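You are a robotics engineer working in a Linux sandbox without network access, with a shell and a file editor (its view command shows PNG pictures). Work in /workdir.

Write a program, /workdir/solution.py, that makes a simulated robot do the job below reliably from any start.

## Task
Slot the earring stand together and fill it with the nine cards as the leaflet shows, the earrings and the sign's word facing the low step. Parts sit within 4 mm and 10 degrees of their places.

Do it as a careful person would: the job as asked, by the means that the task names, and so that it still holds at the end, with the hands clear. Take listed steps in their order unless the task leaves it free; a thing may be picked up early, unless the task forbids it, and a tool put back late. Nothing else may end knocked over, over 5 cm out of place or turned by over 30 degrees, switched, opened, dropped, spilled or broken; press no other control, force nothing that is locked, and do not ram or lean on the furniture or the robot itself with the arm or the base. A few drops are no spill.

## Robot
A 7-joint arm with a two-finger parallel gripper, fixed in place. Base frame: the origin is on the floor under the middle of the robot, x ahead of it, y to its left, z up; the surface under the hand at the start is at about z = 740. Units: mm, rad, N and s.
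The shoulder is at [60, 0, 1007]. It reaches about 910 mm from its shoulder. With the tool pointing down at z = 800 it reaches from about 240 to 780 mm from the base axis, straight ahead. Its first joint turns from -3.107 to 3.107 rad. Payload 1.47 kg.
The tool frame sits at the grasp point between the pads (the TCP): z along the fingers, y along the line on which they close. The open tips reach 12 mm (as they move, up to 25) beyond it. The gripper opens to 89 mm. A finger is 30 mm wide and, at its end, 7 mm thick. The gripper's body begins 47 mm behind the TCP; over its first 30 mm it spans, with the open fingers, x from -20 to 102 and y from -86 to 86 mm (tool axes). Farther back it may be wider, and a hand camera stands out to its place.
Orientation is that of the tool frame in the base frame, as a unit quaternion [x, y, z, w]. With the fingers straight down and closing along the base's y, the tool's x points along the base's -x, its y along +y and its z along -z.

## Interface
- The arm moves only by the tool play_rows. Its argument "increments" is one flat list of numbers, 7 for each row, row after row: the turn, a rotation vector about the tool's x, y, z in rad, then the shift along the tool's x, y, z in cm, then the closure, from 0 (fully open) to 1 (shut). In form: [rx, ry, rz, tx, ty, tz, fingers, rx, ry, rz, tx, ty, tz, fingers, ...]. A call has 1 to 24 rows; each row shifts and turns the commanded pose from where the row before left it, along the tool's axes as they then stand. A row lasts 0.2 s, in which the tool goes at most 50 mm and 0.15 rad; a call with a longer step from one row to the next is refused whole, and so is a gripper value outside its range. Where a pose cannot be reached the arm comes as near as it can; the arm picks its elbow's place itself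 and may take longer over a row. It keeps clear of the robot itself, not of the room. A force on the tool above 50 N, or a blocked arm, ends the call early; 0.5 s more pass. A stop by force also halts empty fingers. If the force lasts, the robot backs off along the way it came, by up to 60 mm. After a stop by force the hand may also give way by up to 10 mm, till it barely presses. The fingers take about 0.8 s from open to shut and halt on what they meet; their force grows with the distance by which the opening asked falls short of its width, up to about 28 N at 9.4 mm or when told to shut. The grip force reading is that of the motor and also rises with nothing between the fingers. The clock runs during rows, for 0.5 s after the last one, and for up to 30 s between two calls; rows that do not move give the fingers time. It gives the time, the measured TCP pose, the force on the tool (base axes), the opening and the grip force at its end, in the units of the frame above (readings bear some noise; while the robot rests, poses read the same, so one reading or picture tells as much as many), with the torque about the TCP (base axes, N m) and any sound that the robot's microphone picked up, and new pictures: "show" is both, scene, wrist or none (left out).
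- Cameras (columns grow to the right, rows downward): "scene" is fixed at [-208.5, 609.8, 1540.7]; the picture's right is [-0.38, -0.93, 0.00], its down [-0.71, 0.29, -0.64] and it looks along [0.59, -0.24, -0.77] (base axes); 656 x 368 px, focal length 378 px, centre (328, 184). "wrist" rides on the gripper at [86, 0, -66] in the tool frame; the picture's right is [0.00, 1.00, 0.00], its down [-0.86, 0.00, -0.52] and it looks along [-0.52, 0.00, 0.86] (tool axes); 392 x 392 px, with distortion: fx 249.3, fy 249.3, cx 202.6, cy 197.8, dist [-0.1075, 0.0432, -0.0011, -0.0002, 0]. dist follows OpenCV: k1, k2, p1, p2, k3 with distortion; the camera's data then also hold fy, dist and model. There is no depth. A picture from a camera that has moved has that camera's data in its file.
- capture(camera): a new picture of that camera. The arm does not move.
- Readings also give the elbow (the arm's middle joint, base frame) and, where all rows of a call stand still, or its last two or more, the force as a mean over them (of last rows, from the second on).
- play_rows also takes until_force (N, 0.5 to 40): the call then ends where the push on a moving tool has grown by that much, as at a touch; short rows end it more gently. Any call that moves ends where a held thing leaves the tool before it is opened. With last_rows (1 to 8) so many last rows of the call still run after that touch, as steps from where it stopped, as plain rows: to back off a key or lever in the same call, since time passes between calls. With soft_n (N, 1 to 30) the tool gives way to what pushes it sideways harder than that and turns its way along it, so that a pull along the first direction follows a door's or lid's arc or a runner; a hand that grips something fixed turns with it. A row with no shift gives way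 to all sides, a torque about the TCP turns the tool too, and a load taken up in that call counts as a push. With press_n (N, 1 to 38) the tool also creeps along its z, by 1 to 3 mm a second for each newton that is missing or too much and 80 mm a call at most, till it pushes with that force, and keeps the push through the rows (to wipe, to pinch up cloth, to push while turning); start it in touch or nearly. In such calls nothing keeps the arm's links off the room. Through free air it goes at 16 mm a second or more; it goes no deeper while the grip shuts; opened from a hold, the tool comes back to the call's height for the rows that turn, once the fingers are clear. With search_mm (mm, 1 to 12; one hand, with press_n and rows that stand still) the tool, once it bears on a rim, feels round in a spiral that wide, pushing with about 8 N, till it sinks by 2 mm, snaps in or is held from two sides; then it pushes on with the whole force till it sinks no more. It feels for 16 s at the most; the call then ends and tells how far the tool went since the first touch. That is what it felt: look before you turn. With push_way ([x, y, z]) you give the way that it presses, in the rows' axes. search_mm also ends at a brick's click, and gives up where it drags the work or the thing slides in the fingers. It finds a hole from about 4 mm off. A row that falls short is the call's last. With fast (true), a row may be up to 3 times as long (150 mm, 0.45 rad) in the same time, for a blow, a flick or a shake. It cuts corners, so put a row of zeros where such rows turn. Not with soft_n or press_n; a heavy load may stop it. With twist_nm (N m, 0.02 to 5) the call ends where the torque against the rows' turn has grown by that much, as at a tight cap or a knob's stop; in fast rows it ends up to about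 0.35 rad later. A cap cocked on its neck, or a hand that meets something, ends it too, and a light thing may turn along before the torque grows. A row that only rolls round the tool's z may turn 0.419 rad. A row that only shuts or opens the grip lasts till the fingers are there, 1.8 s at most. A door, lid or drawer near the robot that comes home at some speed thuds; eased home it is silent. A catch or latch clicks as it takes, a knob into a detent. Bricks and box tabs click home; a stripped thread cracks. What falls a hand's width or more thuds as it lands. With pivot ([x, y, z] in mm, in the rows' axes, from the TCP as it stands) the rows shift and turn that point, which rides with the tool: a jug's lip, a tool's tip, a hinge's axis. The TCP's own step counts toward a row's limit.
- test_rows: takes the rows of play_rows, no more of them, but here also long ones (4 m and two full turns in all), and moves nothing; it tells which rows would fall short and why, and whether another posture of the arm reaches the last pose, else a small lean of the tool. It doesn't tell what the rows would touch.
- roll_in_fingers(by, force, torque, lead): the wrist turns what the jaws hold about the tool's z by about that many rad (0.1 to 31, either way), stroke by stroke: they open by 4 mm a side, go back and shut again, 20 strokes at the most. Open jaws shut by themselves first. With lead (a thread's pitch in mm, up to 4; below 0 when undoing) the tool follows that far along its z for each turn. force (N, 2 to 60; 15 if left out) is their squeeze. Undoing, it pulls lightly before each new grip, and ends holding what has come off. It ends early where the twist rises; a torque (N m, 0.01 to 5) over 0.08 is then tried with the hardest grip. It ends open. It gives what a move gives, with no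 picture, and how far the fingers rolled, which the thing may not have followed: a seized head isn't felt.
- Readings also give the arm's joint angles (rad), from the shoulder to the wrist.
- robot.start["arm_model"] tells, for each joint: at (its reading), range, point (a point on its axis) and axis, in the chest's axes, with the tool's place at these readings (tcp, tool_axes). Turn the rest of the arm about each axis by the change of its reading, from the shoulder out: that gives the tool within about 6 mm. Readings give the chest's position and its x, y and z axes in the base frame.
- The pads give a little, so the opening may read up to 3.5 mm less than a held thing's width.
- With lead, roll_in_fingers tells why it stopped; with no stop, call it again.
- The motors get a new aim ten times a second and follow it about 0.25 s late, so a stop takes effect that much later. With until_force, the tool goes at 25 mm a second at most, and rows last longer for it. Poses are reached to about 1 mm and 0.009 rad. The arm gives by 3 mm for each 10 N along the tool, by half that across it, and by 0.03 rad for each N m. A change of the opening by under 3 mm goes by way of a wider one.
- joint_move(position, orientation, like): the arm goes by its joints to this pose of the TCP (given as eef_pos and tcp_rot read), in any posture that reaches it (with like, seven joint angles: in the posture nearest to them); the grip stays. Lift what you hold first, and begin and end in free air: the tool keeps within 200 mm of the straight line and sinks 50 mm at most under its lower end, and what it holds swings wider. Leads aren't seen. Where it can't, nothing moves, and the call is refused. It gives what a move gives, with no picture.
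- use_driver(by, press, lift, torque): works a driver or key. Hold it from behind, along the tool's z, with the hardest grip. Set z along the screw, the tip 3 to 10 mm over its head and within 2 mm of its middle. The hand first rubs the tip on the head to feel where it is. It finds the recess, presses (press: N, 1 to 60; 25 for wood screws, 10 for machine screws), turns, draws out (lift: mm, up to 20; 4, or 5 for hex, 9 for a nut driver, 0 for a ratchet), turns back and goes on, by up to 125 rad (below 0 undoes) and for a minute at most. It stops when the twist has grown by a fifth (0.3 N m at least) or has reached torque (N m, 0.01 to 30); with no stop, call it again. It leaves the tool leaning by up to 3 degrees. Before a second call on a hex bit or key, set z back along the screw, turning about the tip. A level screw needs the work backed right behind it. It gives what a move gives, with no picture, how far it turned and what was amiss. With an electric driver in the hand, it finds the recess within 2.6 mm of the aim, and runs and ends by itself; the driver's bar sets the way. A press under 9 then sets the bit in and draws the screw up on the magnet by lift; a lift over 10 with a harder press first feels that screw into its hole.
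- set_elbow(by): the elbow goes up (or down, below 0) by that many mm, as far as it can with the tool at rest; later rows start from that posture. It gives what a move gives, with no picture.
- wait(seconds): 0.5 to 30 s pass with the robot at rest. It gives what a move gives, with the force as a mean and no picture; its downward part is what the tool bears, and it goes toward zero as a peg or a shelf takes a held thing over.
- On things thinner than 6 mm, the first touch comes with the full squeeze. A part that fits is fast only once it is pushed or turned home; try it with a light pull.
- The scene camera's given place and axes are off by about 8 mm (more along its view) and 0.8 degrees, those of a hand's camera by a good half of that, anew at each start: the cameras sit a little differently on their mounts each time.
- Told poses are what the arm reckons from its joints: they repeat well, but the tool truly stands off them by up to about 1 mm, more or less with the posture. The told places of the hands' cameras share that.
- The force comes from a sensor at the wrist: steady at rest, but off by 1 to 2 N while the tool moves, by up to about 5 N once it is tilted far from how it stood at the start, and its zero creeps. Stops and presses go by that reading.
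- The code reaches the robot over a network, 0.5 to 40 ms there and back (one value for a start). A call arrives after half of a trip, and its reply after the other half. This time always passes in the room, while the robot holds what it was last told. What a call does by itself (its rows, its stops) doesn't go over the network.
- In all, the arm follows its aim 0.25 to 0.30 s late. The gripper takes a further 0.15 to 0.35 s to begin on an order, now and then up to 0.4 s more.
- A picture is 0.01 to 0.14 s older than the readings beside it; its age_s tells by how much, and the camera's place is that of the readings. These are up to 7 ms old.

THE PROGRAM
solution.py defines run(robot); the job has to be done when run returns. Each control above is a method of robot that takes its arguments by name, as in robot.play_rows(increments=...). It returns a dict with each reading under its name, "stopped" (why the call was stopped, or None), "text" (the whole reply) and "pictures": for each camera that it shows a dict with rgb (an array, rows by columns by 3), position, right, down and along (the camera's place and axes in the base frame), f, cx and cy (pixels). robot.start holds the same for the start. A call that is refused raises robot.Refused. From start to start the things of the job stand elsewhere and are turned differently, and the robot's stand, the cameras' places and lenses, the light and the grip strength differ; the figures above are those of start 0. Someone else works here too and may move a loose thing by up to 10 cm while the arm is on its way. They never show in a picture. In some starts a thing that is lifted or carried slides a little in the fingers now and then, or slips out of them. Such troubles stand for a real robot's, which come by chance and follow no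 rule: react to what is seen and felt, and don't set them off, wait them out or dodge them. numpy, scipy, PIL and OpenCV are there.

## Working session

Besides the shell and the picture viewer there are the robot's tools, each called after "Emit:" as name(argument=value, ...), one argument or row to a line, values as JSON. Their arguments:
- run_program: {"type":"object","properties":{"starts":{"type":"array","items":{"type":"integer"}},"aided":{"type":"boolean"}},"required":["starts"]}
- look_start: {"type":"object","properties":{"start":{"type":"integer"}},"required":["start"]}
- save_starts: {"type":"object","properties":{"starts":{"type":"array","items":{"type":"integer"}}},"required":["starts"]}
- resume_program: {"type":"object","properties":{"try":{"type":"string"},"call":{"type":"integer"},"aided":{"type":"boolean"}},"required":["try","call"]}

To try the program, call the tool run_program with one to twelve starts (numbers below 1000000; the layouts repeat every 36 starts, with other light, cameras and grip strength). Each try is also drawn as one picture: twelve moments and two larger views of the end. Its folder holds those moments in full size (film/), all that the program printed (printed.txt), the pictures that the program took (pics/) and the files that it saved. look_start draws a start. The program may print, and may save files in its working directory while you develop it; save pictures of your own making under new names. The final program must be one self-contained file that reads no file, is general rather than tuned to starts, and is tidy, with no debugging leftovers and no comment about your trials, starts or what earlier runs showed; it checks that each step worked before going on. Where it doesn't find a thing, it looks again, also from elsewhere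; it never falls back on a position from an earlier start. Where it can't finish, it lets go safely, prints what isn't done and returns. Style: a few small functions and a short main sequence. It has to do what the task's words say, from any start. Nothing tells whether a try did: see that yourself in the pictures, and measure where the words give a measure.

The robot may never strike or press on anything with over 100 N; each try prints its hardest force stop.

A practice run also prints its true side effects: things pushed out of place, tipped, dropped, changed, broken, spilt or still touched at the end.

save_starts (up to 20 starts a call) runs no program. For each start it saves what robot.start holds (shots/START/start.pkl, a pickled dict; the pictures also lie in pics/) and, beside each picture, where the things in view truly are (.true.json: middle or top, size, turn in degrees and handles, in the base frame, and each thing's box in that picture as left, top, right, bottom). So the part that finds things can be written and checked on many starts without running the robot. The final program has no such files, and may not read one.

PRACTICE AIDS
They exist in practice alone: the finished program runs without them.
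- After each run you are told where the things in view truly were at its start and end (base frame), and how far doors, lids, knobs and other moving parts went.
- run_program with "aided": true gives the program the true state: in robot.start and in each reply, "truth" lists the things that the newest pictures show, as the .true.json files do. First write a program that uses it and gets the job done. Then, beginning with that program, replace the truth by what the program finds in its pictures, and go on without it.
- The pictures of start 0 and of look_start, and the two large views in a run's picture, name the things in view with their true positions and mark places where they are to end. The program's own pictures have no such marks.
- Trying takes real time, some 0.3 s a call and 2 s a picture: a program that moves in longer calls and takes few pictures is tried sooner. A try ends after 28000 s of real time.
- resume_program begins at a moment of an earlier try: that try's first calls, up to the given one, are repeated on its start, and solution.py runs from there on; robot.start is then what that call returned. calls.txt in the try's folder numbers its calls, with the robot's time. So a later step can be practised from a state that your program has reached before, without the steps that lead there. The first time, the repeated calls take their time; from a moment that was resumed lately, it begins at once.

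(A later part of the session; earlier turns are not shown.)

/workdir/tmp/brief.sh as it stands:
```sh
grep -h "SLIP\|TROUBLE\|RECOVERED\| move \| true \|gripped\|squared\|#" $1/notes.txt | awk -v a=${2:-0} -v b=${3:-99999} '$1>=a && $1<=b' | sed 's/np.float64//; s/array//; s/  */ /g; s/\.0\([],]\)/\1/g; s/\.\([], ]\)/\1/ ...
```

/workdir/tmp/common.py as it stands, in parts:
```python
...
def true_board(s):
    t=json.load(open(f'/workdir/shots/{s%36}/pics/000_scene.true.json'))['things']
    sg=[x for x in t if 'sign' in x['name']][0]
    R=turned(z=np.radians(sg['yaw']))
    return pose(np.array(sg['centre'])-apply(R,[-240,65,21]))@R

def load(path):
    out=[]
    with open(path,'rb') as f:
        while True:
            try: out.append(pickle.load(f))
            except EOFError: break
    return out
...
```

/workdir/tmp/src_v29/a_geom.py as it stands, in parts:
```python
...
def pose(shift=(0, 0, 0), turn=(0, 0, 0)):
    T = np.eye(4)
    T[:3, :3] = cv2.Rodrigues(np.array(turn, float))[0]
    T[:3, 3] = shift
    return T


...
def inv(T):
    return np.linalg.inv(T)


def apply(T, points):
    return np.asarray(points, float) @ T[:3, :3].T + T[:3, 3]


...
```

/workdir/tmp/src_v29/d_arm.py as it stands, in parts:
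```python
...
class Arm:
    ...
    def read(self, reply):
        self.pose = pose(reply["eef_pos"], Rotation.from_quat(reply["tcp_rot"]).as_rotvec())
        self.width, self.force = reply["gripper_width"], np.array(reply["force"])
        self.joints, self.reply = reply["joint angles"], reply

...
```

```bash
cd /workdir && sed -n 1,60p runs/040_start142/notes.txt | cut -c1-150 | grep -v "fit see_stand\|fit line_up"; cat tmp/show.py; cat tmp/t42.py; grep -n "^38[01] \|^37[0-9] " runs/040_start142/notes.txt | cut -c1-170
```

```text
3   fit find_board BASE 0.86 [ 1.3  1.9  3.9 -0.1 -0.1  0. ]
17 mount [ 0.37  0.17  4.65 -0.13 -0.07  0.09] [ 1.61  0.17  4.66 -0.13 -0.33  0.09] 14
24 cards [0 8 4 5 2 6 7 3 1] [0.86 0.79 0.84 0.77 0.76 0.84 0.67 0.62 0.58]
24 rail 0.87
24 rail 0.83
24 rail 0.77
28   fit pick SIDE 0.71 [ 0.4  0.2 -0.   0.1  0.1  0. ]
31 shut 6.0 [ 0.  -0.2  0.3]
31 gripped left side 6.0 [ 0.  -0.2  0.3] 20.8 0.04 1
34 hold left side 0.62 0.76 [ 4.8  0.1 -2.   0.  -1.9  0. ]
36    push 25.5 [ 0.5 -0.2 -0. ]
37    push 26.1 [ 0.4 -0.3 -0. ]
38    push 24.9 [ 0.5  0.1 -0. ]
39    push 24.5 [ 0.7 -0.1 -0. ]
40    push 23.9 [ 1.1 -0.1 -0. ]
41    push 22.7 [ 0.8 -0.  -0. ]
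41 inserted left side (0, 0) 22.7 [ 1.4 -0.3  2. ]
44 squared [ 1.3 -0.  16.6]
48   fit see_face SIDE 0.76 [-5.1 -0.2  0.2  0.2 -0.   0.3]
50   fit pick SIDE 0.8 [-0.   0.1  0.1 -0.2  0.1  0. ]
53 shut 6.0 [-0.1  0.  -0.1]
53 gripped left side 6.0 [-0.1  0.  -0.1] 20.3 0.04 1
56 hold left side 0.43 0.62 [15.1 -0.  -5.5 -0.  -5.8 -0. ]
58    push 31.8 [ 0.4 -0.2 -0. ]
59    push 22.2 [ 0.6 -0.2 -0.1]
60    push 22.4 [ 0.5  0.1 -0.1]
61    push 22.5 [ 0.5 -0.3 -0.1]
62    push 22.3 [ 0.4  0.1 -0. ]
63    push 22.2 [ 0.4 -0.2 -0. ]
63 inserted left side (0, 0) 22.2 [0.1 0.1 0.4]
66 hold left side 0.77 0.77 [-0.4  0.   0.1  0.   0.1  0. ]
68    push 22.2 [ 0.3 -0.  -0. ]
69    push 22.2 [ 0.2 -0.1 -0. ]
69 inserted left side (1.6, 0) 22.2 [0.1 0.2 0.1]
72 hold left side 0.7 0.7 [-0.8  0.2  0.4  0.   0.3  0. ]
74    push 22.3 [-0.3  0.1  0. ]
75    push 22.3 [-0.2  0.1  0. ]
75 inserted left side (-1.6, 0) 22.3 [ 0.1 -0.2  0.2]
78 squared [-1.2 -0.8 18.3]
82   fit see_face SIDE 0.78 [-19.2  -1.6   0.3   0.2  -0.    0.1]
84   fit pick SIDE 0.8 [-0.1  0.1  0.1 -0.1  0.1 -0. ]
87 shut 6.0 [ 0.  -0.3  0.3]
87 gripped left side 6.0 [ 0.  -0.3  0.3] 20.2 0.04 1
90 hold left side 0.78 0.78 [ 0.4 -0.1 -0.2 -0.  -0.1 -0. ]
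92    push 0.8 [-0.  -0.2  0. ]
92 inserted left side (0, 0) 0.8 [0.1 0.  0.2]
97 check left side 0.77 [-0.9 -0.2  1.   0.4 -0.4  0.1]
100   fit pick SIDE 0.73 [ 0.7  0.3 -0.1  0.3  0.2 -0.1]
103 shut 6.0 [-0.2 -0.1  0.1]
# usage: show.py scale ncols run:call[:n] ...
exec(open('/workdir/tmp/common.py').read())
sc=float(sys.argv[1]); nc=int(sys.argv[2]); ims=[]; d=None
for a in sys.argv[3:]:
    p=a.split(':')
    if p[0]: d=glob.glob(f'/workdir/runs/{p[0].replace("s","_start")}')[0]
    L,F=run_data(d); i=int(p[1])
    fs=[f for f in F if any(c==i for c,_ in f['views']) and f['who']!='find_mount']
    if len(p)>2: fs=[f for f in fs if f['shape'] in p[2].split(',')]
    P=dict(fs[-1]['views'])[i] if fs else None
    v=view_at(L,i,P); im=draw(v,[],sc,flip=False)
    best={}
    for f in fs:
        key=(f['shape'],tuple((f['T'][:3,3]/40).round()))
        if key not in best or f['score']>best[key]['score']: best[key]=f
    for f in best.values():
        col={'STAND':(0,255,0)}.get(f['shape'],(0,0,255) if f['score']>.5 else (255,0,255))
        for u in Trace(v,f['sh'],f['T'],f['blocks'],2).uv: cv2.circle(im,tuple(np.rint(((u+.5)*sc-.5)*16).astype(int)),12,col,-1,cv2.LINE_AA,4)
    cv2.putText(im,a,(5,20),0,.7,(0,0,255),2); ims.append(im)
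sheet(ims,nc,'/workdir/tmp/v.png')
# t42.py DIR:n ... : plans at the state (pick or put_in) in force at call n, with the part's pose from its last spot
exec(open('/workdir/tmp/common.py').read())
def desc(b,p,r):
    c,g,goal=r
    if not g: return '   -   '
    tool=inv(b.board.pose)@p.pose@g.at
    return f'{c:.2f} t{g.thickness:.0f} s{np.linalg.norm(twist(inv(g.at)@g.taken)[3:]):.2f} o{g.opening:.0f} z{tool[:3,2].round(1)} e{g.retreat.round()[::2]}'
def get(a):
    d,n=a.split(':'); d='runs/'+d; n=int(n); b,p,n0=state_at(d,n)
    st=[s for s in load(d+'/states.pkl') if s['n']>=n][0]; p.pose,_,_,p.face_seen=st['parts'][b.parts.index(p)]
    return b,p
if __name__=='__main__':
  for a in sys.argv[1:]:
    b,p=get(a); t=time.time(); s=plan_seating(b,p,p.pose); m=plan_move(b,p)
    print(a,p.name,apply(inv(b.board.pose)@p.pose,p.shape.middle).round(),'| seat',desc(b,p,s),'| move',desc(b,p,m),m[1] and apply(inv(b.board.pose)@m[2],p.shape.middle).round(),'%.0fs'%(time.time()-t),flush=True)
206:370 votes 3.0 [-200.   -1.   15.]
207:381 spot teal bar 0.91 [-201.  -27.    0.   -0. -127. -126.]
208:381 matches teal bar [0.   0.69 0.48 0.  ] [0.  0.4 0.  0.  0.  0.5 0.7 0.  0. ] [ 0.    0.28 -0.03  0.  ]
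209:381 spot yellow disc 0.55 [-321. -221.  -12.   14.  102.  140.]
210:381 matches yellow disc [0. 0. 0. 0.] [0. 0. 0. 0. 0. 0. 0. 0. 0.] [ 0.   -0.03 -0.07  0.  ]
211:381 TROUBLE there is no room to grip it
```

```bash
cd /workdir && cat > tmp/t48.py <<'E'
exec(open('/workdir/tmp/common.py').read())
for d in sys.argv[1:]:
    L=load(d+'/log.pkl'); S=load(d+'/states.pkl'); B=S[0]['parts'][0][0]
    for i,(n,k,r) in enumerate(L):
        if 'left the tool' in (r.get('stopped') or ''):
            prev=[r for _,_,r in L[:i] if 'eef_pos' in r][-1]
            st=[s for s in S if s['n']<=i][-1]
            print(d[-8:],i,st['name'],'from',apply(inv(B),prev['eef_pos']).round(),'at',apply(inv(B),r['eef_pos']).round(),len(k['increments'])//7,r['stopped'][:20])
E
OMP_NUM_THREADS=1 python tmp/t48.py runs/040_*
```

```text
start141 109 yellow disc from [-311. -164.   89.] at [-311. -164.   89.] 24 stopped in row 1: th
start142 149 top rail from [ 203. -107.   50.] at [ 203. -106.   51.] 24 stopped in row 1: th
start142 189 yellow disc from [-311. -161.   89.] at [-312. -161.  208.] 6 stopped in row 6: th
start142 277 yellow disc from [-322. -231.    9.] at [-318. -230.   13.] 10 stopped in row 4: th
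start142 362 teal bar from [-251.  -51.   89.] at [-115.  -13.  327.] 24 stopped in row 19: t
start142 437 yellow disc from [-320. -211.   74.] at [  30. -129.  100.] 24 stopped in row 19: t
start143 185 yellow drop from [  1. -11. 172.] at [ 262. -101.  192.] 23 stopped in row 19: t
start143 248 teal drop from [-312.  -56.   88.] at [-54.  -9. 291.] 24 stopped in row 24: t
start143 446 teal drop from [-194.   -2.   80.] at [108. -63. 199.] 24 stopped in row 20: t
start143 497 teal drop from [201.  -2.  80.] at [201.  -3. 100.] 7 stopped in row 7: th
start143 565 teal drop from [202. -18.  92.] at [200. -17. 243.] 12 stopped in row 7: th
start143 598 teal drop from [201.  35.  50.] at [201.  35.  70.] 7 stopped in row 7: th
start144 51 right side from [290. 107. 200.] at [211.  87. 228.] 16 stopped in row 8: th
```

```bash
cd /workdir && OMP_NUM_THREADS=1 python tmp/t42.py 040_start142:381 040_start142:578 040_start142:588; python tmp/show.py 1.2 3 040s142:381 :578 :574 2>&1 | tail -3; grep -n "^5[6-9][0-9] " runs/040_start142/notes.txt | grep "spot\|match" | cut -c1-170; cat tmp/t43.py
```

```text
040_start142:381 teal bar [-202.    1.    0.] | seat    -    | move    -    None 6s
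040_start142:578 teal bar [-202.    1.    0.] | seat    -    | move    -    None 6s
040_start142:588 teal bar [-202.    1.   -0.] | seat    -    | move    -    None 6s
    v=view_at(L,i,P); im=draw(v,[],sc,flip=False)
  File "<string>", line 49, in view_at
KeyError: 'wrist'
287:578 spot teal bar 0.89 [-202.  -27.    0.  -90.   -0.    0.]
288:578 matches teal bar [0.7  0.   0.   0.49] [0.  0.4 0.  0.  0.  0.5 0.7 0.  0. ] [ 0.26  0.    0.   -0.03]
290:588 spot teal bar 0.87 [-202.   29.   -0.   90.   -0.    1.]
291:588 matches teal bar [0.   0.49 0.7  0.  ] [0.  0.4 0.  0.  0.  0.5 0.7 0.  0. ] [ 0.   -0.03  0.27  0.  ]
293:598 spot teal bar 0.89 [-202.   29.   -0.   90.    0.    0.]
294:598 matches teal bar [0.   0.49 0.71 0.  ] [0.  0.4 0.  0.  0.  0.5 0.7 0.  0. ] [ 0.   -0.02  0.24  0.  ]
__name__='x'; exec(open('/workdir/tmp/t42.py').read())
b,p=get(sys.argv[1]); ob=b.obstacles(p); print((twist(inv(b.board.pose)@p.pose)*K).round(1))
for turns in map(eval,sys.argv[2:]):
    rows=[]
    for g in (pinches(p.shape,p.pose,turns) if turns!=-1 else flat_grips(p.shape,p.pose)):
        t=[p.pose@T for T in (g.above,g.at,*g.lifts[-1:])]
        r=[min(map(b.arm.spare_reach,t))]+[b.room([T],g.opening,ob,enough=3) for T in (t*2)[:3]]
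        rows.append((g.cost+max(4-r[0],0)+max(2.5-min(r[1:]),0),g.cost,*r,g.press,g.opening,g.held[0,2]))
    for r in sorted(rows)[:3]: print(turns,np.round(r,2))
```

```bash
cd /workdir && sed -n 1,256p src/a_geom.py | sed -n 1,200p
```

```text
"""Slot the earring stand together and fill it with the nine cards (mm, rad, N).

Every part is found by fitting its outline to the hand camera's pictures. Poses are
4x4 matrices in the base frame. A part's own x is its length, y its thickness, z up.
"""
import itertools
from dataclasses import dataclass, replace

import cv2
import numpy as np
from scipy.optimize import least_squares, linear_sum_assignment
from scipy.spatial.transform import Rotation

# The leaflet's plan: one row for each rail from the low step up, left to right.
LEAFLET = [["red disc", "teal disc", "yellow disc"],
           ["teal drop", "yellow drop", "red drop"],
           ["yellow bar", "red bar", "teal bar"]]
SIDE_X = 85.0
SEATS = [(-52.0, 22.0), (-8.0, 56.0), (36.0, 90.0)]
CARD_X = [-54.0, 0.0, 54.0]
POST_NOTCH = (64.8, 157.3)
TABLE, BOARD_THICKNESS = 740.0, 12.0


class Trouble(Exception):
    """A step did not work."""


class Stuck(Trouble):
    """A step can't be done as things lie now."""


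# ---------------------------------------------------------------- geometry

def pose(shift=(0, 0, 0), turn=(0, 0, 0)):
    T = np.eye(4)
    T[:3, :3] = cv2.Rodrigues(np.array(turn, float))[0]
    T[:3, 3] = shift
    return T


def turned(x=0.0, y=0.0, z=0.0):
    return pose(turn=(x, y, z))


def raised(T, height):
    return pose((0, 0, height)) @ T


def levelled(T):
    return pose(T[:3, 3], (0, 0, np.arctan2(T[1, 0], T[0, 0])))


def inv(T):
    return np.linalg.inv(T)


def apply(T, points):
    return np.asarray(points, float) @ T[:3, :3].T + T[:3, 3]


def twist(T):
    """Shift and rotation vector of a pose."""
    return np.r_[T[:3, 3], Rotation.from_matrix(T[:3, :3]).as_rotvec()]


def untwist(x):
    return pose(x[:3], x[3:6])


def unit(v):
    return v / np.maximum(np.linalg.norm(v, axis=-1, keepdims=True), 1e-9)


def wrap(angle):
    return (angle + np.pi) % (2 * np.pi) - np.pi


def outline_edges(outline, half, step):
    """Samples (point, tangent, two face normals) on the edges of an x-z outline, y = +-half."""
    corners = np.array([(x, 0, z) for x, z in outline], float)
    tangents = unit(np.roll(corners, -1, 0) - corners)
    normals = np.cross([0, 1, 0], tangents)
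    across = np.array([0.0, 1.0, 0.0])
    edges = []
    for i, corner in enumerate(corners):
        length = np.linalg.norm(corners[(i + 1) % len(corners)] - corner)
        for s, side in itertools.product(spread(length, step), (across, -across)):
            edges.append([corner + s * tangents[i] + half * side, tangents[i], normals[i], side])
        for s in spread(2 * half, step):
            edges.append([corner + (s - half) * across, across, normals[i - 1], normals[i]])
    return np.array(edges)


def spread(length, step):
    """Sample places along an edge; short edges are sampled more densely."""
    count = int(max(length / step, min(length / 1.5, 6), 2))
    return (np.arange(count) + 1) * length / (count + 1)


def box_edges(box, step):
    x0, x1, y0, y1, z0, z1 = box
    edges = outline_edges([(x0, z0), (x1, z0), (x1, z1), (x0, z1)], (y1 - y0) / 2, step)
    edges[:, 0, 1] += (y0 + y1) / 2
    return edges


def rim_edges(x, y, z, half_x, half_y, step):
    """Samples round a rectangle that is drawn on an upward face."""
    edges = box_edges((x - half_x, x + half_x, y - half_y, y + half_y, z - 1, z), step)
    edges = edges[edges[:, 0, 2] > z - 1e-6]
    edges[:, 2:] = (0, 0, 1)
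    return edges


class Shape:
    """Edge samples for seeing a thing, and boxes (x0, x1, y0, y1, z0, z1) that fill it.

    tone tells how it mostly differs from its background: lighter, redder, yellower.
    """

    def __init__(self, edges, boxes, tone=(0, 0, 0)):
        self.edges, self.tone = np.concatenate(edges), unit(np.array(tone, float))
        self.boxes = np.array(boxes, float)
        self.corners = np.array([c for b in self.boxes
                                 for c in itertools.product(b[:2], b[2:4], b[4:])])
        self.plate = self.boxes[self.boxes[:, 3] > 0]
        self.middle = self.edges[:, 0].mean(0)
        spans = np.var(self.edges[:, 0], 0)
        self.levers = np.sqrt(spans.sum() - spans)


def flat_shape(columns, half, step, marks=(), extra=(), tone=(0, 0, 0)):
    """A shape made of adjoining upright columns (x0, x1, bottom, top)."""
    under = [p for x0, x1, z, _ in columns for p in ((x0, z), (x1, z))]
    over = [p for x0, x1, _, z in columns for p in ((x0, z), (x1, z))]
    ring = under + over[::-1]
    outline = [p for p in ring if ring.count(p) == 1]
    boxes = [(x0, x1, -half, half, z0, z1) for x0, x1, z0, z1 in columns]
    return Shape([outline_edges(outline, half, step), *marks], boxes + list(extra), tone)


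def notched(bottom, top, depth):
    xs = [-100, -SIDE_X - 3.4, -SIDE_X + 3.4, SIDE_X - 3.4, SIDE_X + 3.4, 100]
    return [(xs[i], xs[i + 1], bottom + depth * (i % 2), top) for i in range(5)]


BASE = flat_shape([(-110, 110, -18, 0)], 80, 6,
                  [rim_edges(x, 0, 0, 4.7, 51.7, 12) for x in (-SIDE_X, SIDE_X)])
SIDE = flat_shape([(-72, -64.4, 0, 27), (-64.4, -50, 0, 22), (-50, -39.6, -11.5, 22),
                   (-39.6, -25.5, -11.5, 27), (-25.5, -20.4, -11.5, 61), (-20.4, 4.4, -11.5, 56),
                   (4.4, 18.5, -11.5, 61), (18.5, 23.6, -11.5, 95), (23.6, 48.4, -11.5, 90),
                   (48.4, 50, -11.5, 95), (50, 55.8, 0, 95), (55.8, 62.4, 0, 173.5),
                   (62.4, 67.2, 0, 157.3), (67.2, 73.7, 0, 173.5)], 3, 6, tone=(0.4, 0, 1))
SIDE_FOOT = Shape([SIDE.edges[SIDE.edges[:, 0, 2] < 45]], SIDE.boxes, SIDE.tone)
RAIL = flat_shape(notched(-9, 9, 6), 12, 6, [rim_edges(x, 0, 9, 22.9, 2.8, 6) for x in CARD_X])
SIGN = flat_shape(notched(0, 42, 8), 2, 6, tone=(-0.6, -1, 0))
CARD = flat_shape([(-21, 21, 0, 56)], 1, 3, extra=[(-19, 19, -6, -1, 13, 38)], tone=(1, 0, -0.8))

# The board's own frame lies on its mat, under the middle of the base as it is laid out.
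CARD_HOLDERS = [(x, y) for y in (-150, -95, -40) for x in (-312, -250, -188)]
SIDE_HOLDERS = [(200, 52), (290, 52)]
SIGN_HOLDER = (-240, 65)
HOLDERS = ([(-345, -155, y - 12, y + 12, 0, 14) for y in (-150, -95, -40)]
           + [(x - 12, x + 12, y - 62, y + 62, 0, 14) for x, y in SIDE_HOLDERS]
           + [(x - 8, x + 8, 53, 77, 0, 14) for x in (-295, -185)])
BOARD = Shape([rim_edges(0, -25, 0, 354, 149, 10)] + [box_edges(b, 10) for b in HOLDERS[:5]],
              [(-360, 360, -180, 130, -BOARD_THICKNESS, 0)] + HOLDERS)


class Part:
    """A thing with its pose and, for the stand's parts, its place on the base and what bears it."""

    def __init__(self, name, shape, place=None, supports=()):
        self.name, self.shape, self.place, self.supports = name, shape, place, supports
        self.pose, self.seated, self.last_seen, self.face_seen = None, False, None, True

    @property
    def lost(self):
        return self.pose is None and self.last_seen is not None

    def forget(self):
        """The part has to be looked for before it is handled again."""
        if self.pose is not None:
            self.last_seen, self.pose, self.seated = self.pose, None, False


def joined(parts):
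    """The shape of these parts when each is in its place."""
    edges, boxes = [], []
    for part in parts:
        edges.append(part.shape.edges @ part.place[:3, :3].T)
        edges[-1][:, 0] += part.place[:3, 3]
        ends = np.stack([apply(part.place, part.shape.boxes[:, k::2]) for k in (0, 1)], 2)
        boxes.extend(np.sort(ends).reshape(-1, 6))
    return Shape(edges, boxes)


def solids(T, boxes):
    """Boxes in the base frame, as rows of middle, half size and the three axes."""
```

```bash
cd /workdir && sed -n 200,256p src/a_geom.py; OMP_NUM_THREADS=1 python tmp/t43.py 040_start142:588 -1 0 1 2 3 0.5 1.5 2.5 3.5; grep -n "capture" runs/040_start142/calls.txt | tail -8
```

```text
    """Boxes in the base frame, as rows of middle, half size and the three axes."""
    boxes = np.asarray(boxes, float)
    low, high = boxes[:, ::2], boxes[:, 1::2]
    axes = np.broadcast_to(T[:3, :3].T, (len(boxes), 3, 3))
    return np.concatenate([apply(T, (low + high) / 2)[:, None], (high - low)[:, None] / 2, axes], 1)


def solids_of(parts):
    return np.concatenate([np.zeros((0, 5, 3))]
                          + [solids(p.pose, p.shape.boxes) for p in parts if p.pose is not None])


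def clearance(ones, others, enough=30.0):
    """The least gap between two sets of solids along their separating axes."""
    reach = [np.einsum("nk,nkj->nj", s[:, 1], np.abs(s[:, 2:])) for s in (ones, others)]
    apart = np.abs(ones[:, None, 0] - others[None, :, 0]) - reach[0][:, None] - reach[1][None]
    i, j = np.nonzero(apart.max(2) < enough)
    if not len(i):
        return enough
    a, b = ones[i], others[j]
    crossed = np.cross(a[:, 2:, None], b[:, None, 2:]).reshape(-1, 9, 3)
    axes = np.concatenate([a[:, 2:], b[:, 2:], unit(crossed + 1e-6)], 1)
    gaps = np.abs(axes @ (a[:, 0] - b[:, 0])[..., None])
    for s in (a, b):
        gaps -= np.abs(axes @ s[:, 2:].transpose(0, 2, 1)) @ s[:, 1, :, None]
    return min(enough, gaps.max(1).min())


def crossings(points, eye, blocks):
    """Where the lines from the eye (0) to the points (1) enter and leave each solid."""
    axes = blocks[:, 2:]
    start = np.einsum("bkj,bj->bk", axes, eye - blocks[:, 0])[:, :, None]
    rays = axes @ (points - eye).T + 1e-9
    half = blocks[:, 1, :, None]
    first, second = (-half - start) / rays, (half - start) / rays
    return np.maximum(np.minimum(first, second).max(1), 0), np.minimum(np.maximum(first, second).min(1), 1)


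def hidden(points, eye, blocks):
    """Which points have a solid between them and the eye."""
    enter, leave = crossings(points, eye, blocks)
    return np.maximum(leave - enter, 0).sum(0) * np.linalg.norm(points - eye, axis=1) > 0.9


def fingertip(width):
    """How far the tips reach beyond the TCP at this opening."""
    return np.sqrt(55 ** 2 - (width / 2 - 9) ** 2) - 30.5


def finger_boxes(width, margin=0.0):
    tip, inner = fingertip(width), width / 2
    boxes = [(-16, 16, inner, inner + 7, tip - 8, tip), (-16, 16, inner, inner + 12.5, tip - 39, tip - 8),
             (-19, 19, inner + 1, inner + 24, tip - 54, tip - 39), (-19, 19, inner + 5, inner + 42, -90, tip - 54)]
    boxes = np.array(boxes) + margin * np.array([-1, 1, 0, 1, -1, 1])
    return np.r_[boxes, boxes[:, [0, 1, 3, 2, 4, 5]] * [1, 1, -1, -1, 1, 1]]


[-201.8  -27.2   -0.2  -90.2   -0.7   -0.3]
-1 [  6.24   0.04 142.69   3.    -3.7    3.     0.    38.     0.  ]
-1 [  6.24   0.04 103.37   3.    -3.7    3.     0.    38.     0.  ]
-1 [  6.28   0.11 167.09   3.    -3.67   3.     0.    38.    -0.15]
0 [13.41  1.34 36.97  1.53 -9.57  3.    4.   23.67  0.  ]
0 [13.41  1.34 36.97 -0.89 -9.57 -0.88  4.   23.67  0.  ]
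0 [13.49  1.47 32.82  1.55 -9.52  3.    4.   23.67  0.  ]
1 [ 7.24  1.61 48.84 -2.09 -3.13  3.    4.   18.01 -1.  ]
1 [  7.24   1.61 204.06  -2.09  -3.13   3.     4.    18.01  -1.  ]
1 [  8.76   1.41 220.52   0.89  -4.85   3.     4.    23.67  -0.99]
2 [ 15.44   1.41 214.68  -0.31 -11.53   3.     4.    18.01  -0.15]
2 [ 15.52   1.49 103.05  -0.31 -11.53   3.     4.    18.01  -0.15]
2 [ 15.59   1.34  95.64  -0.44 -11.75   3.     4.    18.01  -0.  ]
3 [ 7.36  1.34 52.53  3.   -3.52  3.    4.   18.01  1.  ]
3 [ 7.36  1.34 59.88  3.   -3.52  3.    4.   18.01  1.  ]
3 [ 7.47  1.47 54.24  3.   -3.5   3.    4.   18.01  1.  ]
0.5 [ 14.21   1.34 108.57  -4.38 -10.37   3.     4.    23.67  -0.71]
0.5 [ 14.56   1.34 107.74  -4.42 -10.72   3.     4.    18.01  -0.71]
0.5 [ 18.78   0.69  52.22 -15.36 -15.59 -15.03   0.    14.59  -0.71]
1.5 [ 15.18   1.34 206.24  -0.04 -11.34   3.     4.    18.01  -0.71]
1.5 [ 15.87   1.34 206.24 -12.03 -12.03   3.     4.    18.01  -0.71]
1.5 [ 17.17   1.34 208.84   0.03 -13.33   3.     4.    23.67  -0.71]
2.5 [ 15.93   1.34 149.47  -0.75 -12.09   3.     4.    18.01   0.71]
2.5 [ 17.9    1.34 149.68  -0.69 -14.06   3.     4.    23.67   0.71]
2.5 [ 19.84   0.69 120.71 -10.95 -16.65   3.     0.    14.59   0.71]
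3.5 [ 14.13   1.34   6.93  -0.03 -10.29   3.     4.    23.67   0.71]
3.5 [ 14.13   1.34   6.93  -0.03 -10.29   3.     4.    23.67   0.71]
3.5 [ 14.29   1.34   4.39  -0.03 -10.45   3.     4.    18.01   0.71]
574:574 1446.8 s capture
577:577 1456.7 s capture
581:581 1485.5 s capture
584:584 1491.8 s capture
587:587 1501.6 s capture
591:591 1530.0 s capture
594:594 1536.2 s capture
597:597 1546.1 s capture
```

```bash
cd /workdir && python tmp/show.py 1.2 3 040s142:582 :585 :588 2>&1 | tail -3
```

```text
(no output)
```

View /workdir/tmp/v.png

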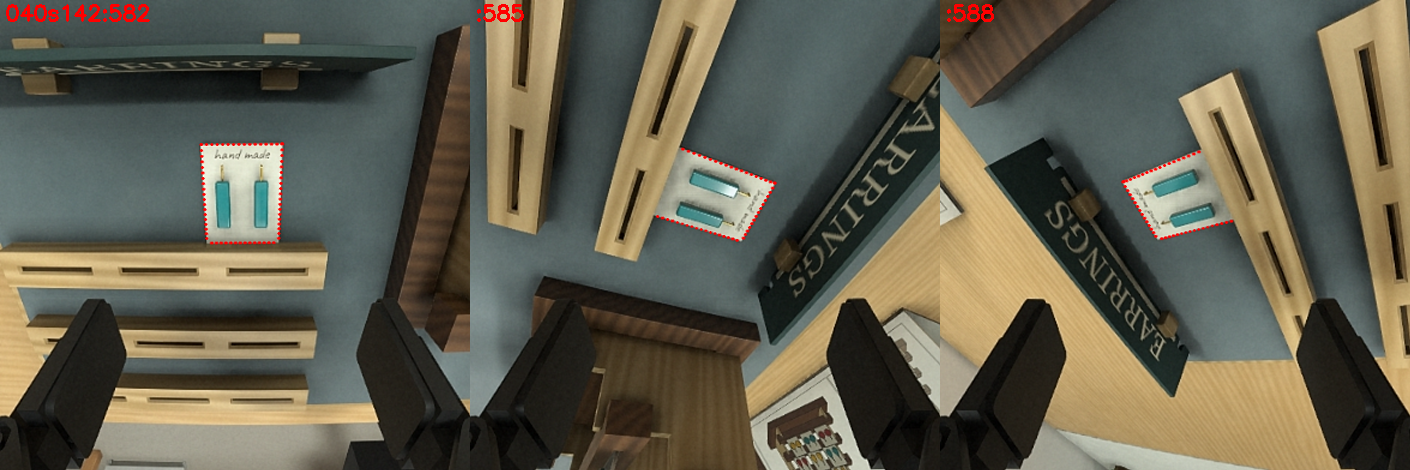

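```bash
cd /workdir && for s in 141 143 146 148; do echo == $s; sh tmp/brief.sh runs/040_start$s | head -60; done; grep "spot teal drop\|spot yellow drop" runs/040_start143/notes.txt | cut -c1-100;  grep "spot yellow" runs/040_start142/notes.txt | cut -c1-100
```

```text
== 141
109 # play_rows 251.3 ['stopped in row 1: the held thing left the tool
109 TROUBLE it slipped out
291 squared [ 0.6 0.6 12 ]
304 # REFUSED joint_move it found no way there; nothing moved
306 # play_rows 686.9 ['(row 15: joint 1 at its end 
307 # play_rows 687.6 ['(row 1: joint 1 at its end 
307 # REFUSED joint_move it found no way there; nothing moved
309 # play_rows 688.8 ['(row 3: joint 1 at its end 
309 TROUBLE the arm fell short
== 143
91 gripped top rail 24.0 1.04 1
143 squared [ 1.6 -0.3 8.9]
185 # play_rows 418.5 ['stopped in row 19: the held thing left the tool
185 TROUBLE it slipped out
201 move yellow drop 2.54 2.0 10 [ 280 -90 38 -116 -74 74]
209 gripped yellow drop 0.0 2.54 11
211 TROUBLE the fingers missed it
228 move yellow drop 2.54 2.0 10 [ 286 -120 11 -65 -2 63]
237 gripped yellow drop 0.0 2.54 11
239 TROUBLE the fingers missed it
248 # play_rows 604.1 ['heard: thud', 'stopped in row 24: the held thing left the tool
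248 TROUBLE it slipped out
267 TROUBLE something lies in its place
350 move yellow drop 2.54 2.0 10 [ 271 -109 39 -125 -52 22]
360 gripped yellow drop 2.0 2.54 11
378 move yellow drop 1.04 22 0 [ 290 30 15 0 -127 127]
384 gripped yellow drop 21.6 1.04 1
406 gripped yellow drop 2.0 1.13 11
412 squared [ 0.6 0 -1.2]
415 gripped yellow drop 2.0 1.13 1
436 move teal drop 2.0 2.0 10 [ 256 -128 15 -85 -34 -34]
444 gripped teal drop 6.8 2.0 11
446 # play_rows 1171.3 ['heard: thud', 'stopped in row 20: the held thing left the tool
446 TROUBLE it slipped out
458 # REFUSED joint_move it found no way there; nothing moved
464 move teal drop 1.26 22 0 [ 200 30 15 0 -127 127]
473 gripped teal drop 21.6 1.26 1
496 gripped teal drop 2.0 0.93 11
497 # play_rows 1305.3 ['stopped in row 7: the held thing left the tool
497 TROUBLE it did not come free
525 gripped teal drop 2.0 1.13 11
527 # REFUSED joint_move it found no way there; nothing moved
529 # play_rows 1398.9 ['(row 20: joint 5, 6 at its end 
530 # REFUSED joint_move it found no way there; nothing moved
532 # play_rows 1401.0 ['(row 3: joint 5, 6 at its end 
532 TROUBLE the arm fell short
563 gripped teal drop 2.0 1.13 11
565 # play_rows 1500.8 ['stopped in row 7: the held thing left the tool
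568 TROUBLE it slipped out
587 move teal drop 1.68 2.0 10 [ 268 -72 15 40 -102 102]
597 gripped teal drop 2.0 1.68 11
598 # play_rows 1607.1 ['stopped in row 7: the held thing left the tool
598 TROUBLE it did not come free
615 move teal drop 1.7 2.0 10 [ 268 -72 15 40 -102 102]
623 gripped teal drop 8.0 1.7 11
637 move teal drop 1.04 22 0 [ 290 30 15 0 -127 127]
644 gripped teal drop 22.0 1.04 1
666 gripped teal drop 2.0 1.13 11
672 squared [ 0.2 0.7 -2 ]
675 gripped teal drop 2.0 1.13 1
687 squared [0.4 0.8 3.2]
690 gripped teal drop 2.0 1.13 1
== 146
77 TROUBLE it has been moved
121 gripped top rail 24.0 1.34 1
282 squared [ 0.3 -0.2 0 ]
== 148
87 move top rail 0.74 24 0 [ 245 -125 10 0 0 180]
96 TROUBLE the fingers missed it
119 gripped top rail 24.0 1.34 1
201 spot yellow drop 0.79 [ 209.  -85.   11.   -1.  138. -115.]
228 spot yellow drop 0.86 [ 204. -146.    1.   15.  107.  129.]
267 spot teal drop 0.76 [-170.  -24.   14.   30.  -90.  -53.]
267 spot yellow drop 0.64 [-76.  27. 141.  85. -61.  80.]
324 spot yellow drop 0.31 [  20.   39.   36.   94.  -12. -124.]
339 spot yellow drop 0.23 [-75.  28. 142.  85. -65.  79.]
350 spot yellow drop 0.84 [208. -99.  11. 101.   2.   1.]
378 spot yellow drop 0.86 [242. -79.   1.  84.  35.  35.]
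399 spot yellow drop 0.77 [292.  30.  15.  90.   0.  -0.]
436 spot teal drop 0.72 [-170.  -24.   14.   31.  -90.  -54.]
464 spot teal drop 0.77 [  33. -145.    1.  -60.  -82.   83.]
487 spot teal drop 0.71 [ 201.  -25.   15.   -0. -127. -127.]
517 spot teal drop 0.82 [ 202.  -27.   15.   -0. -127. -128.]
555 spot teal drop 0.8 [202.  31.  15.  90.   0.  -0.]
587 spot teal drop 0.81 [187.   4.  15. -49. 102. 109.]
615 spot teal drop 0.81 [188.   4.  15. -48. 103. 108.]
637 spot teal drop 0.87 [ 248.  -71.    1.   -1. -127.  126.]
659 spot teal drop 0.73 [ 292.  -26.   15.    0. -127. -127.]
211 spot yellow disc 0.26 [ 53. -51.  73.   2.  -0.   0.]
221 spot yellow disc 0.25 [ -0.  31.  20.  78. -61. -78.]
236 spot yellow disc 0.87 [-313. -162.   16.  120.   -0.   -0.]
268 spot yellow disc 0.88 [-324. -221.  -12.   15.  102.  137.]
381 spot yellow disc 0.55 [-321. -221.  -12.   14.  102.  140.]
425 spot yellow disc 0.88 [-312. -164.    5.  107.   -3.   -5.]
456 spot yellow disc 0.86 [ -63. -177.    6.  -86.   32.  -32.]
491 spot yellow disc 0.88 [ -63. -177.    6.   38.  103.  103.]
517 spot yellow disc 0.92 [ 262. -132.    1.    3. -126. -125.]
538 spot yellow disc 0.85 [ 200.  -26.   14.    0. -127. -127.]
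```

```bash
cd /workdir && cat > tmp/t49.py <<'E'
exec(open('/workdir/tmp/common.py').read())
d='runs/'+sys.argv[1]; L=load(d+'/log.pkl'); B=load(d+'/states.pkl')[0]['parts'][0][0]
for i in range(int(sys.argv[2]),int(sys.argv[3])+1):
    n,k,r=L[i]
    if 'eef_pos' in r:
        T=inv(B)@pose(r['eef_pos'],Rotation.from_quat(r['tcp_rot']).as_rotvec())
        print(i,n[:5],len(k.get('increments',[]))//7,T[:3,3].round(),T[:3,2].round(1),np.round(r['joint angles'],1),np.round(r['elbow']),r['gripper_width'],np.round(r['force']),(r['stopped'] or '')[:40])
    else: print(i,n,r.get('refused',''))
E
OMP_NUM_THREADS=1 python tmp/t49.py 040_start141 292 320; OMP_NUM_THREADS=1 python tmp/t49.py 040_start148 86 98; awk '$1>=80 && $1<=120' runs/040_start148/notes.txt | cut -c1-130 | grep -v "fit see_"
```

```text
292 play_ 5 [272. -99.  58.] [-0.4  0.  -0.9] [ 0.4  0.4  0.1  2.1  0.5  0.9 -2.3] [ 199.   65. 1262.] 24.1 [ 1. -0.  0.] 
293 play_ 8 [ 273. -100.  110.] [-0.4  0.  -0.9] [ 0.4  0.3  0.1  2.   0.5  1.  -2.2] [ 177.   53. 1276.] 24.1 [1. 0. 0.] 
294 play_ 20 [ 298. -148.  147.] [-0.3  0.3 -0.9] [-1.3  0.7  1.7  2.4 -0.5  0.7 -2.4] [ 161. -159. 1238.] 24.1 [ 1. -0.  0.] 
295 capture 
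296 play_ 2 [ 298. -148.  147.] [-0.3  0.3 -0.9] [-1.3  0.7  1.7  2.4 -0.5  0.7 -2.4] [ 161. -159. 1238.] 24.1 [ 1. -0.  0.] 
297 joint 0 [ 298. -147.  146.] [-0.3  0.3 -0.9] [ 1.9 -0.8 -1.4  2.4 -0.7  0.8 -2.3] [ 175. -182. 1212.] 24.1 [ 1. -0.  0.] 
298 play_ 19 [ 266. -101.   84.] [-0.2  0.  -1. ] [ 2.6 -0.5 -2.   2.2 -0.5  0.8 -1.4] [ 230.  -43. 1248.] 24.1 [ 1. -0. -0.] 
299 capture 
300 play_ 2 [ 267. -100.   83.] [-0.1  0.  -1. ] [ 2.6 -0.5 -2.   2.1 -0.5  0.9 -1.4] [ 231.  -42. 1247.] 24.1 [ 1. -1.  0.] 
301 play_ 11 [ 268. -100.   42.] [-0.1  0.  -1. ] [ 2.7 -0.6 -2.1  2.2 -0.6  0.8 -1.4] [ 251.  -37. 1232.] 24.1 [ 1. -1. -0.] 
302 play_ 5 [ 268. -100.   42.] [-0.1  0.  -1. ] [ 2.7 -0.6 -2.1  2.2 -0.6  0.8 -1.4] [ 251.  -37. 1232.] 3.8 [ 1. -0.  0.] 
303 play_ 6 [ 267. -100.   62.] [-0.1  0.  -1. ] [ 2.7 -0.6 -2.   2.2 -0.5  0.8 -1.4] [ 241.  -40. 1240.] 3.8 [ 1. -0. -0.] 
304 play_ 4 [ 268. -100.  123.] [-0.1  0.  -1. ] [ 2.5 -0.5 -1.9  2.1 -0.4  0.9 -1.5] [ 211.  -42. 1260.] 3.8 [ 1. -0. -0.] 
305 joint_move it found no way there; nothing moved
306 play_ 24 [117.  -6. 256.] [-0.2  0.  -1. ] [ 3.1 -0.9 -1.6  1.5 -0.8  1.5 -1. ] [ 295.   34. 1186.] 3.8 [ 0. -1. -0.] 
307 play_ 3 [118.  -6. 261.] [-0.1  0.  -1. ] [ 3.1 -0.9 -1.6  1.5 -0.7  1.5 -1. ] [ 290.   35. 1193.] 3.8 [ 1. -1. -0.] 
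308 joint_move it found no way there; nothing moved
309 play_ 12 [118.  -6. 261.] [-0.1  0.  -1. ] [ 3.1 -0.9 -1.6  1.5 -0.7  1.5 -1. ] [ 290.   35. 1193.] 3.8 [ 1. -1. -0.] 
310 play_ 23 [ 268. -100.   64.] [-0.1  0.  -1. ] [ 2.5 -1.1 -1.7  2.1 -1.   1.1 -1.1] [ 296. -118. 1144.] 3.8 [ 1. -1.  0.] 
311 play_ 9 [ 268. -100.   42.] [-0.1  0.  -1. ] [ 2.5 -1.1 -1.7  2.1 -1.1  1.1 -1.1] [ 302. -117. 1135.] 3.8 [ 1. -1. -0.] 
312 play_ 5 [ 268. -100.   42.] [-0.1  0.  -1. ] [ 2.5 -1.1 -1.7  2.1 -1.1  1.1 -1.1] [ 302. -117. 1135.] 14.0 [ 1. -0.  0.] 
313 play_ 6 [ 267. -100.   88.] [-0.1  0.  -1. ] [ 2.5 -1.  -1.6  2.1 -1.   1.2 -1.1] [ 291. -120. 1151.] 14.0 [ 0. -1. -0.] 
314 play_ 5 [ 267. -100.   88.] [-0.1  0.  -1. ] [ 2.5 -1.  -1.6  2.1 -1.   1.2 -1.1] [ 291. -120. 1151.] 88.9 [ 1. -0.  0.] 
315 play_ 2 [ 267. -100.   88.] [-0.1  0.  -1. ] [ 2.5 -1.  -1.6  2.1 -1.   1.2 -1.1] [ 291. -120. 1151.] 88.9 [ 1. -0. -0.] 
316 joint 0 [ 267. -100.   87.] [-0.1  0.  -1. ] [ 0.5  0.2  0.1  2.2  0.2  0.8 -1.9] [ 158.   61. 1281.] 88.9 [ 1. -1. -0.] 
317 play_ 20 [ 263. -189.  231.] [-0. -0. -1.] [ 0.6 -0.3  0.1  2.3  0.   1.1 -2.8] [  32.  -14. 1303.] 88.9 [ 1. -1. -0.] 
318 capture 
319 play_ 19 [ 293. -120.  260.] [-0.4 -0.  -0.9] [ 0.4  0.1 -0.   1.8  0.4  1.4 -2.1] [ 129.   28. 1295.] 88.9 [ 1. -0.  0.] 
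320 capture 
86 play_ 20 [ 20. -27. 220.] [-0.2  0.1 -1. ] [ 1.1  0.2 -0.3  1.8  0.2  1.1 -2.8] [ 119.   93. 1284.] 36.5 [-0. -0. -0.] 
87 capture 
88 play_ 5 [ 20. -27. 220.] [-0.2  0.1 -1. ] [ 1.1  0.2 -0.3  1.8  0.2  1.1 -2.8] [ 119.   93. 1284.] 28.5 [-0. -1. -0.] 
89 play_ 24 [223.  73. 220.] [ 0.  0. -1.] [ 0.9  0.8 -0.6  1.   0.4  1.4 -0.8] [ 223.  172. 1187.] 28.5 [-0. -0. -1.] 
90 play_ 11 [253.  90.  61.] [ 0. -0. -1.] [ 0.9  1.  -0.6  1.1  0.6  1.2 -0.5] [ 251.  193. 1129.] 28.5 [-0. -0.  0.] 
91 capture 
92 play_ 2 [253.  91.  58.] [ 0. -0. -1.] [ 0.9  1.  -0.6  1.1  0.6  1.2 -0.5] [ 252.  194. 1126.] 28.5 [-0. -0. -0.] 
93 play_ 7 [253.  91.  38.] [ 0. -0. -1.] [ 0.9  1.  -0.6  1.1  0.6  1.2 -0.6] [ 253.  198. 1117.] 28.5 [-1. -0.  0.] 
94 play_ 5 [253.  91.  39.] [ 0. -0. -1.] [ 0.9  1.  -0.6  1.1  0.6  1.2 -0.6] [ 253.  198. 1118.] 0.0 [-2. -2.  3.] 
95 play_ 5 [252.  92.  39.] [-0. -0. -1.] [ 0.9  1.  -0.6  1.1  0.6  1.2 -0.6] [ 254.  198. 1117.] 28.2 [-0. -1.  3.] 
96 play_ 5 [253.  91.  65.] [ 0. -0. -1.] [ 0.9  1.  -0.6  1.1  0.6  1.2 -0.5] [ 251.  194. 1127.] 28.2 [-1. -0. -0.] 
97 play_ 6 [253.  91. 109.] [ 0. -0. -1.] [ 0.9  1.  -0.7  1.   0.5  1.3 -0.5] [ 250.  186. 1140.] 28.2 [-1.  0. -1.] 
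98 play_ 5 [253.  91. 109.] [ 0. -0. -1.] [ 0.9  1.  -0.7  1.   0.5  1.3 -0.5] [ 250.  186. 1140.] 89.0 [-1. -0. -1.] 
81 hold middle rail 0.66 0.66 [ 0.6 -0.8  0.1  0.   0.1  0.1]
81   fit line_up SIDE 0.65 [ 0.2  0.1 -0.1  0.1 -0.  -0.1]
81   fit line_up SIDE 0.42 [ 0.1  0.1 -0.1 -0.   0.   0. ]
83    push -0.8 [ 0.2  0.4 -0. ]
83 inserted middle rail (0, 0) -0.8 [-0.3  0.1  0.1]
87 check middle rail 0.7 [-0.4  0.4 -0.4  0.8  0.2  0.1]
87 move top rail 0.74 24 0 [ 245. -125.   10.    0.    0.  180.]
91   fit pick RAIL 0.71 [-1.3 -0.  -2.4  0.   0.2  0.2]
94 shut 0.0 [-1.6 -1.5  2.6]
94 gripped top rail 0.0 [-1.6 -1.5  2.6] 15.7 0.74 1
96 TROUBLE the fingers missed it
103 board 0.64 [ 0.2 -0.1 -0.1  0.   0.   0. ]
105 rail 0.75
113 inspect 0.73 [-0.3  0.3  0.   0.   0.  -0.1] 0
116   fit pick RAIL 0.75 [-0.8 -0.1  0.5  0.   0.   0.1]
119 shut 24.0 [-1.1 -0.2 -0.2]
119 gripped top rail 24.0 [-1.1 -0.2 -0.2] 22.0 1.34 1
```

```bash
cd /workdir && ls runs | sed 's/_start.*//' | uniq -c | tr '\n' ' '; echo; for d in runs/*; do if [ -f $d/notes.txt ] && ! grep -q "SLIP\|FALLEN" $d/notes.txt && grep -q "left the tool" $d/notes.txt; then echo -n "$(basename $d):$(grep -c 'left the tool' $d/notes.txt) "; fi; done; du -sh runs
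```

```text
      1 002       1 004       1 005       1 006       1 007      12 008       1 009       3 010       4 011       8 012       1 013      10 014       4 015       6 016       1 017       1 018       1 019       6 020       1 021       1 022       4 023       3 024       1 025       1 026       1 027       4 028       1 029       1 030       1 031       8 032       5 034       1 035       1 036       1 037       1 038       4 039      10 040 
009_start8:1 012_start17:1 012_start20:1 012_start6:1 014_start24:1 019_start44:1 020_start10:2 020_start25:1 024_start34:5 026_start46:1 027_start46:1 030_start64:3 032_start114:1 032_start116:2 032_start121:1 035_start69:1 036_start69:2 037_start69:2 038_start69:1 040_start141:1 040_start142:5 040_start143:6 040_start144:1 6.3G	runs
```

```bash
cd /workdir && cat > tmp/t50.py <<'E'
exec(open('/workdir/tmp/common.py').read())
for a in sys.argv[1:]:
    d='runs/'+a; L=load(d+'/log.pkl'); B=true_board(int(a.split('start')[1])); N=open(d+'/notes.txt').read().split('\n')
    for i,(n,k,r) in enumerate(L):
        if 'left the tool' in (r.get('stopped') or ''):
            g=[l for l in N if ' gripped ' in l and int(l.split()[0])<=i]
            name=' '.join(g[-1].split()[2:4]) if g else '?'
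            key=name.split()[-1] if name.split()[-1] in('rail','side') else name if 'sign' not in name else 'sign'
            tr=[(apply(inv(B),x['centre']).round(),x['tilt']) for _,_,q in L[i:i+25] for x in q.get('truth') or [] if key in x['name']][-3:]
            sp=[l.split('[')[1] for l in N if ' spot '+name in l and int(l.split()[0])>i and float(l.split('[')[0].split()[-1])>0.5][:1]
            print(a,i,name,apply(inv(B),r['eef_pos']).round(),[(list(c.astype(int).tolist()),t) for c,t in (tr if key in('rail','side') else tr[-1:])],sp)
E
OMP_NUM_THREADS=1 python tmp/t50.py 009_start8 012_start17 012_start20 012_start6 014_start24 020_start10 020_start25 032_start114 032_start116 032_start121 2>&1 | cut -c1-200
```

```text
009_start8 28 left side [-84.  62. 210.] [([-164, -11, 18], 93), ([290, 53, 95], 0)] []
012_start17 185 yellow drop [-187. -159.  240.] [([-187, -190, -1], 117)] []
012_start20 228 red drop [-54. -51. 188.] [([-128, -58, 21], 86)] []
012_start6 390 teal bar [-257.  -48.   86.] [([-250, -47, 33], 11)] []
014_start24 233 teal bar [-249.  -49.  194.] [([-248, -75, 17], 81)] []
020_start10 85 top rail [ 220. -159.  156.] [([0, 36, 134], 0), ([0, -9, 77], 0), ([0, -52, 43], 0)] []
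020_start10 263 yellow bar [-155.  -63.  209.] [([-232, -110, 17], 61)] ['-231.  -84.   28.  119.    0.   -0.]']
020_start25 31 left side [ 27.  82. 205.] [([291, 53, 95], 0), ([59, 23, 21], 90), ([291, 53, 95], 0)] ['140.  25.  21. -68. -71.  71.]']
032_start114 264 teal bar [-248.  -50.  208.] [] ['-251.  -50.   62.   -1.  179.   17.]']
032_start116 274 yellow disc [  -2. -131.   92.] [] ['   9. -179.    6.    1.  127.  128.]']
032_start116 407 yellow disc [   8. -140.  115.] [] ['  23. -169.    2.  -88.  -27.   27.]']
032_start121 249 teal bar [-251.  -53.   94.] [] ['-249.  -49.   61.   -0. -179.  -17.]']
```

```bash
cd /workdir && cat tmp/slip.py tmp/c1.py; cat tmp/ed.py
```

```text
# ---- practice harness: let a part go in mid-carry
import os as _os
_slipped = set()
_play0 = Arm.play
def _play(self, path, **options):
    p = _bench.held
    if p and not options and p.name in _SLIP and p.name not in _slipped and len(path) > 7:
        _slipped.add(p.name)
        k = _SLIP[p.name] if _SLIP[p.name] is not None else int(_rng.integers(0, min(len(path) - 2, 12)))
        poses = [self.aim] + path[:k + 4]
        steps = [twist(inv(a) @ b) for a, b in zip(poses, poses[1:])]
        rows = [float(v) for i, s in enumerate(steps) for v in (*s[3:], *s[:3] / 10, 1.0 if i < k else 1 - (self.width + 4) / OPEN)]
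        self.robot.play_rows(increments=rows)
        self.read(dict(self.robot.play_rows(increments=[0, 0, 0, 0, 0, 0, 1.0] * 3), stopped='the held thing left the tool'))
        self.aim, self.doubt = self.pose, 25 * self.SCATTER
        note('SLIP', p.name, k, len(path), self.width)
        return False
    return _play0(self, path, **options)
Arm.play = _play
_run1 = run
def run(robot):
    global _rng, _SLIP
    _rng = np.random.default_rng(int(robot.start['pictures']['scene']['rgb'].sum()))
    _SLIP = _choose(_rng)
    _run1(robot)

_spent = {}
_put0, _complete0 = put_in, complete
def put_in(bench, part):
    if _spent.get(part.name, 0) > 230:
        raise Stuck('CAP')
    n = _rec.n
    try:
        _put0(bench, part)
        if part.last_seen is not None: note('RECOVERED', part.name, _spent.get(part.name, 0) + _rec.n - n)
    finally:
        _spent[part.name] = _spent.get(part.name, 0) + _rec.n - n
def complete(bench, step):
    try:
        _complete0(bench, step)
    except Trouble:
        if step[0].shape is not CARD: raise
_inspect0 = inspect
def inspect(bench, part, point):
    r = _inspect0(bench, part, point)
    key = part.name if part.shape is CARD else part.name.split()[-1]
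    note('  true', part.name, [(apply(inv(bench.board.pose), x['centre']).round().tolist(), x['tilt']) for x in _rec.last.get('truth') or [] if key in x['name']],
         'seen', None if part.pose is None else (apply(inv(bench.board.pose) @ part.pose, (part.shape.plate[:, ::2].min(0) + part.shape.plate[:, 1::2].max(0)) / 2).round(), round(np.degrees(np.arccos(np.clip(part.pose[2, 2], -1, 1)))), round(part.pose[2, 1], 2)))
    return r
def _choose(rng):
    names = [n for row in LEAFLET for n in row[::-1]]
    return {n: None for n in [names[rng.integers(0, 4)], names[rng.integers(5, 9)], 'sign']}
import atexit
_s={}
def edit(p):
    global _p
    _p=p; _s.setdefault(p,open(p).read())
def rep(a,b):
    assert a in _s[_p], a
    _s[_p]=_s[_p].replace(a,b)
def sub(a,b,new):
    s=_s[_p]; i=s.index(a); j=s.index(b,i) if b else len(s); _s[_p]=s[:i]+new+s[j:]
def save():
    for p,s in _s.items(): open(p,'w').write(s)
```

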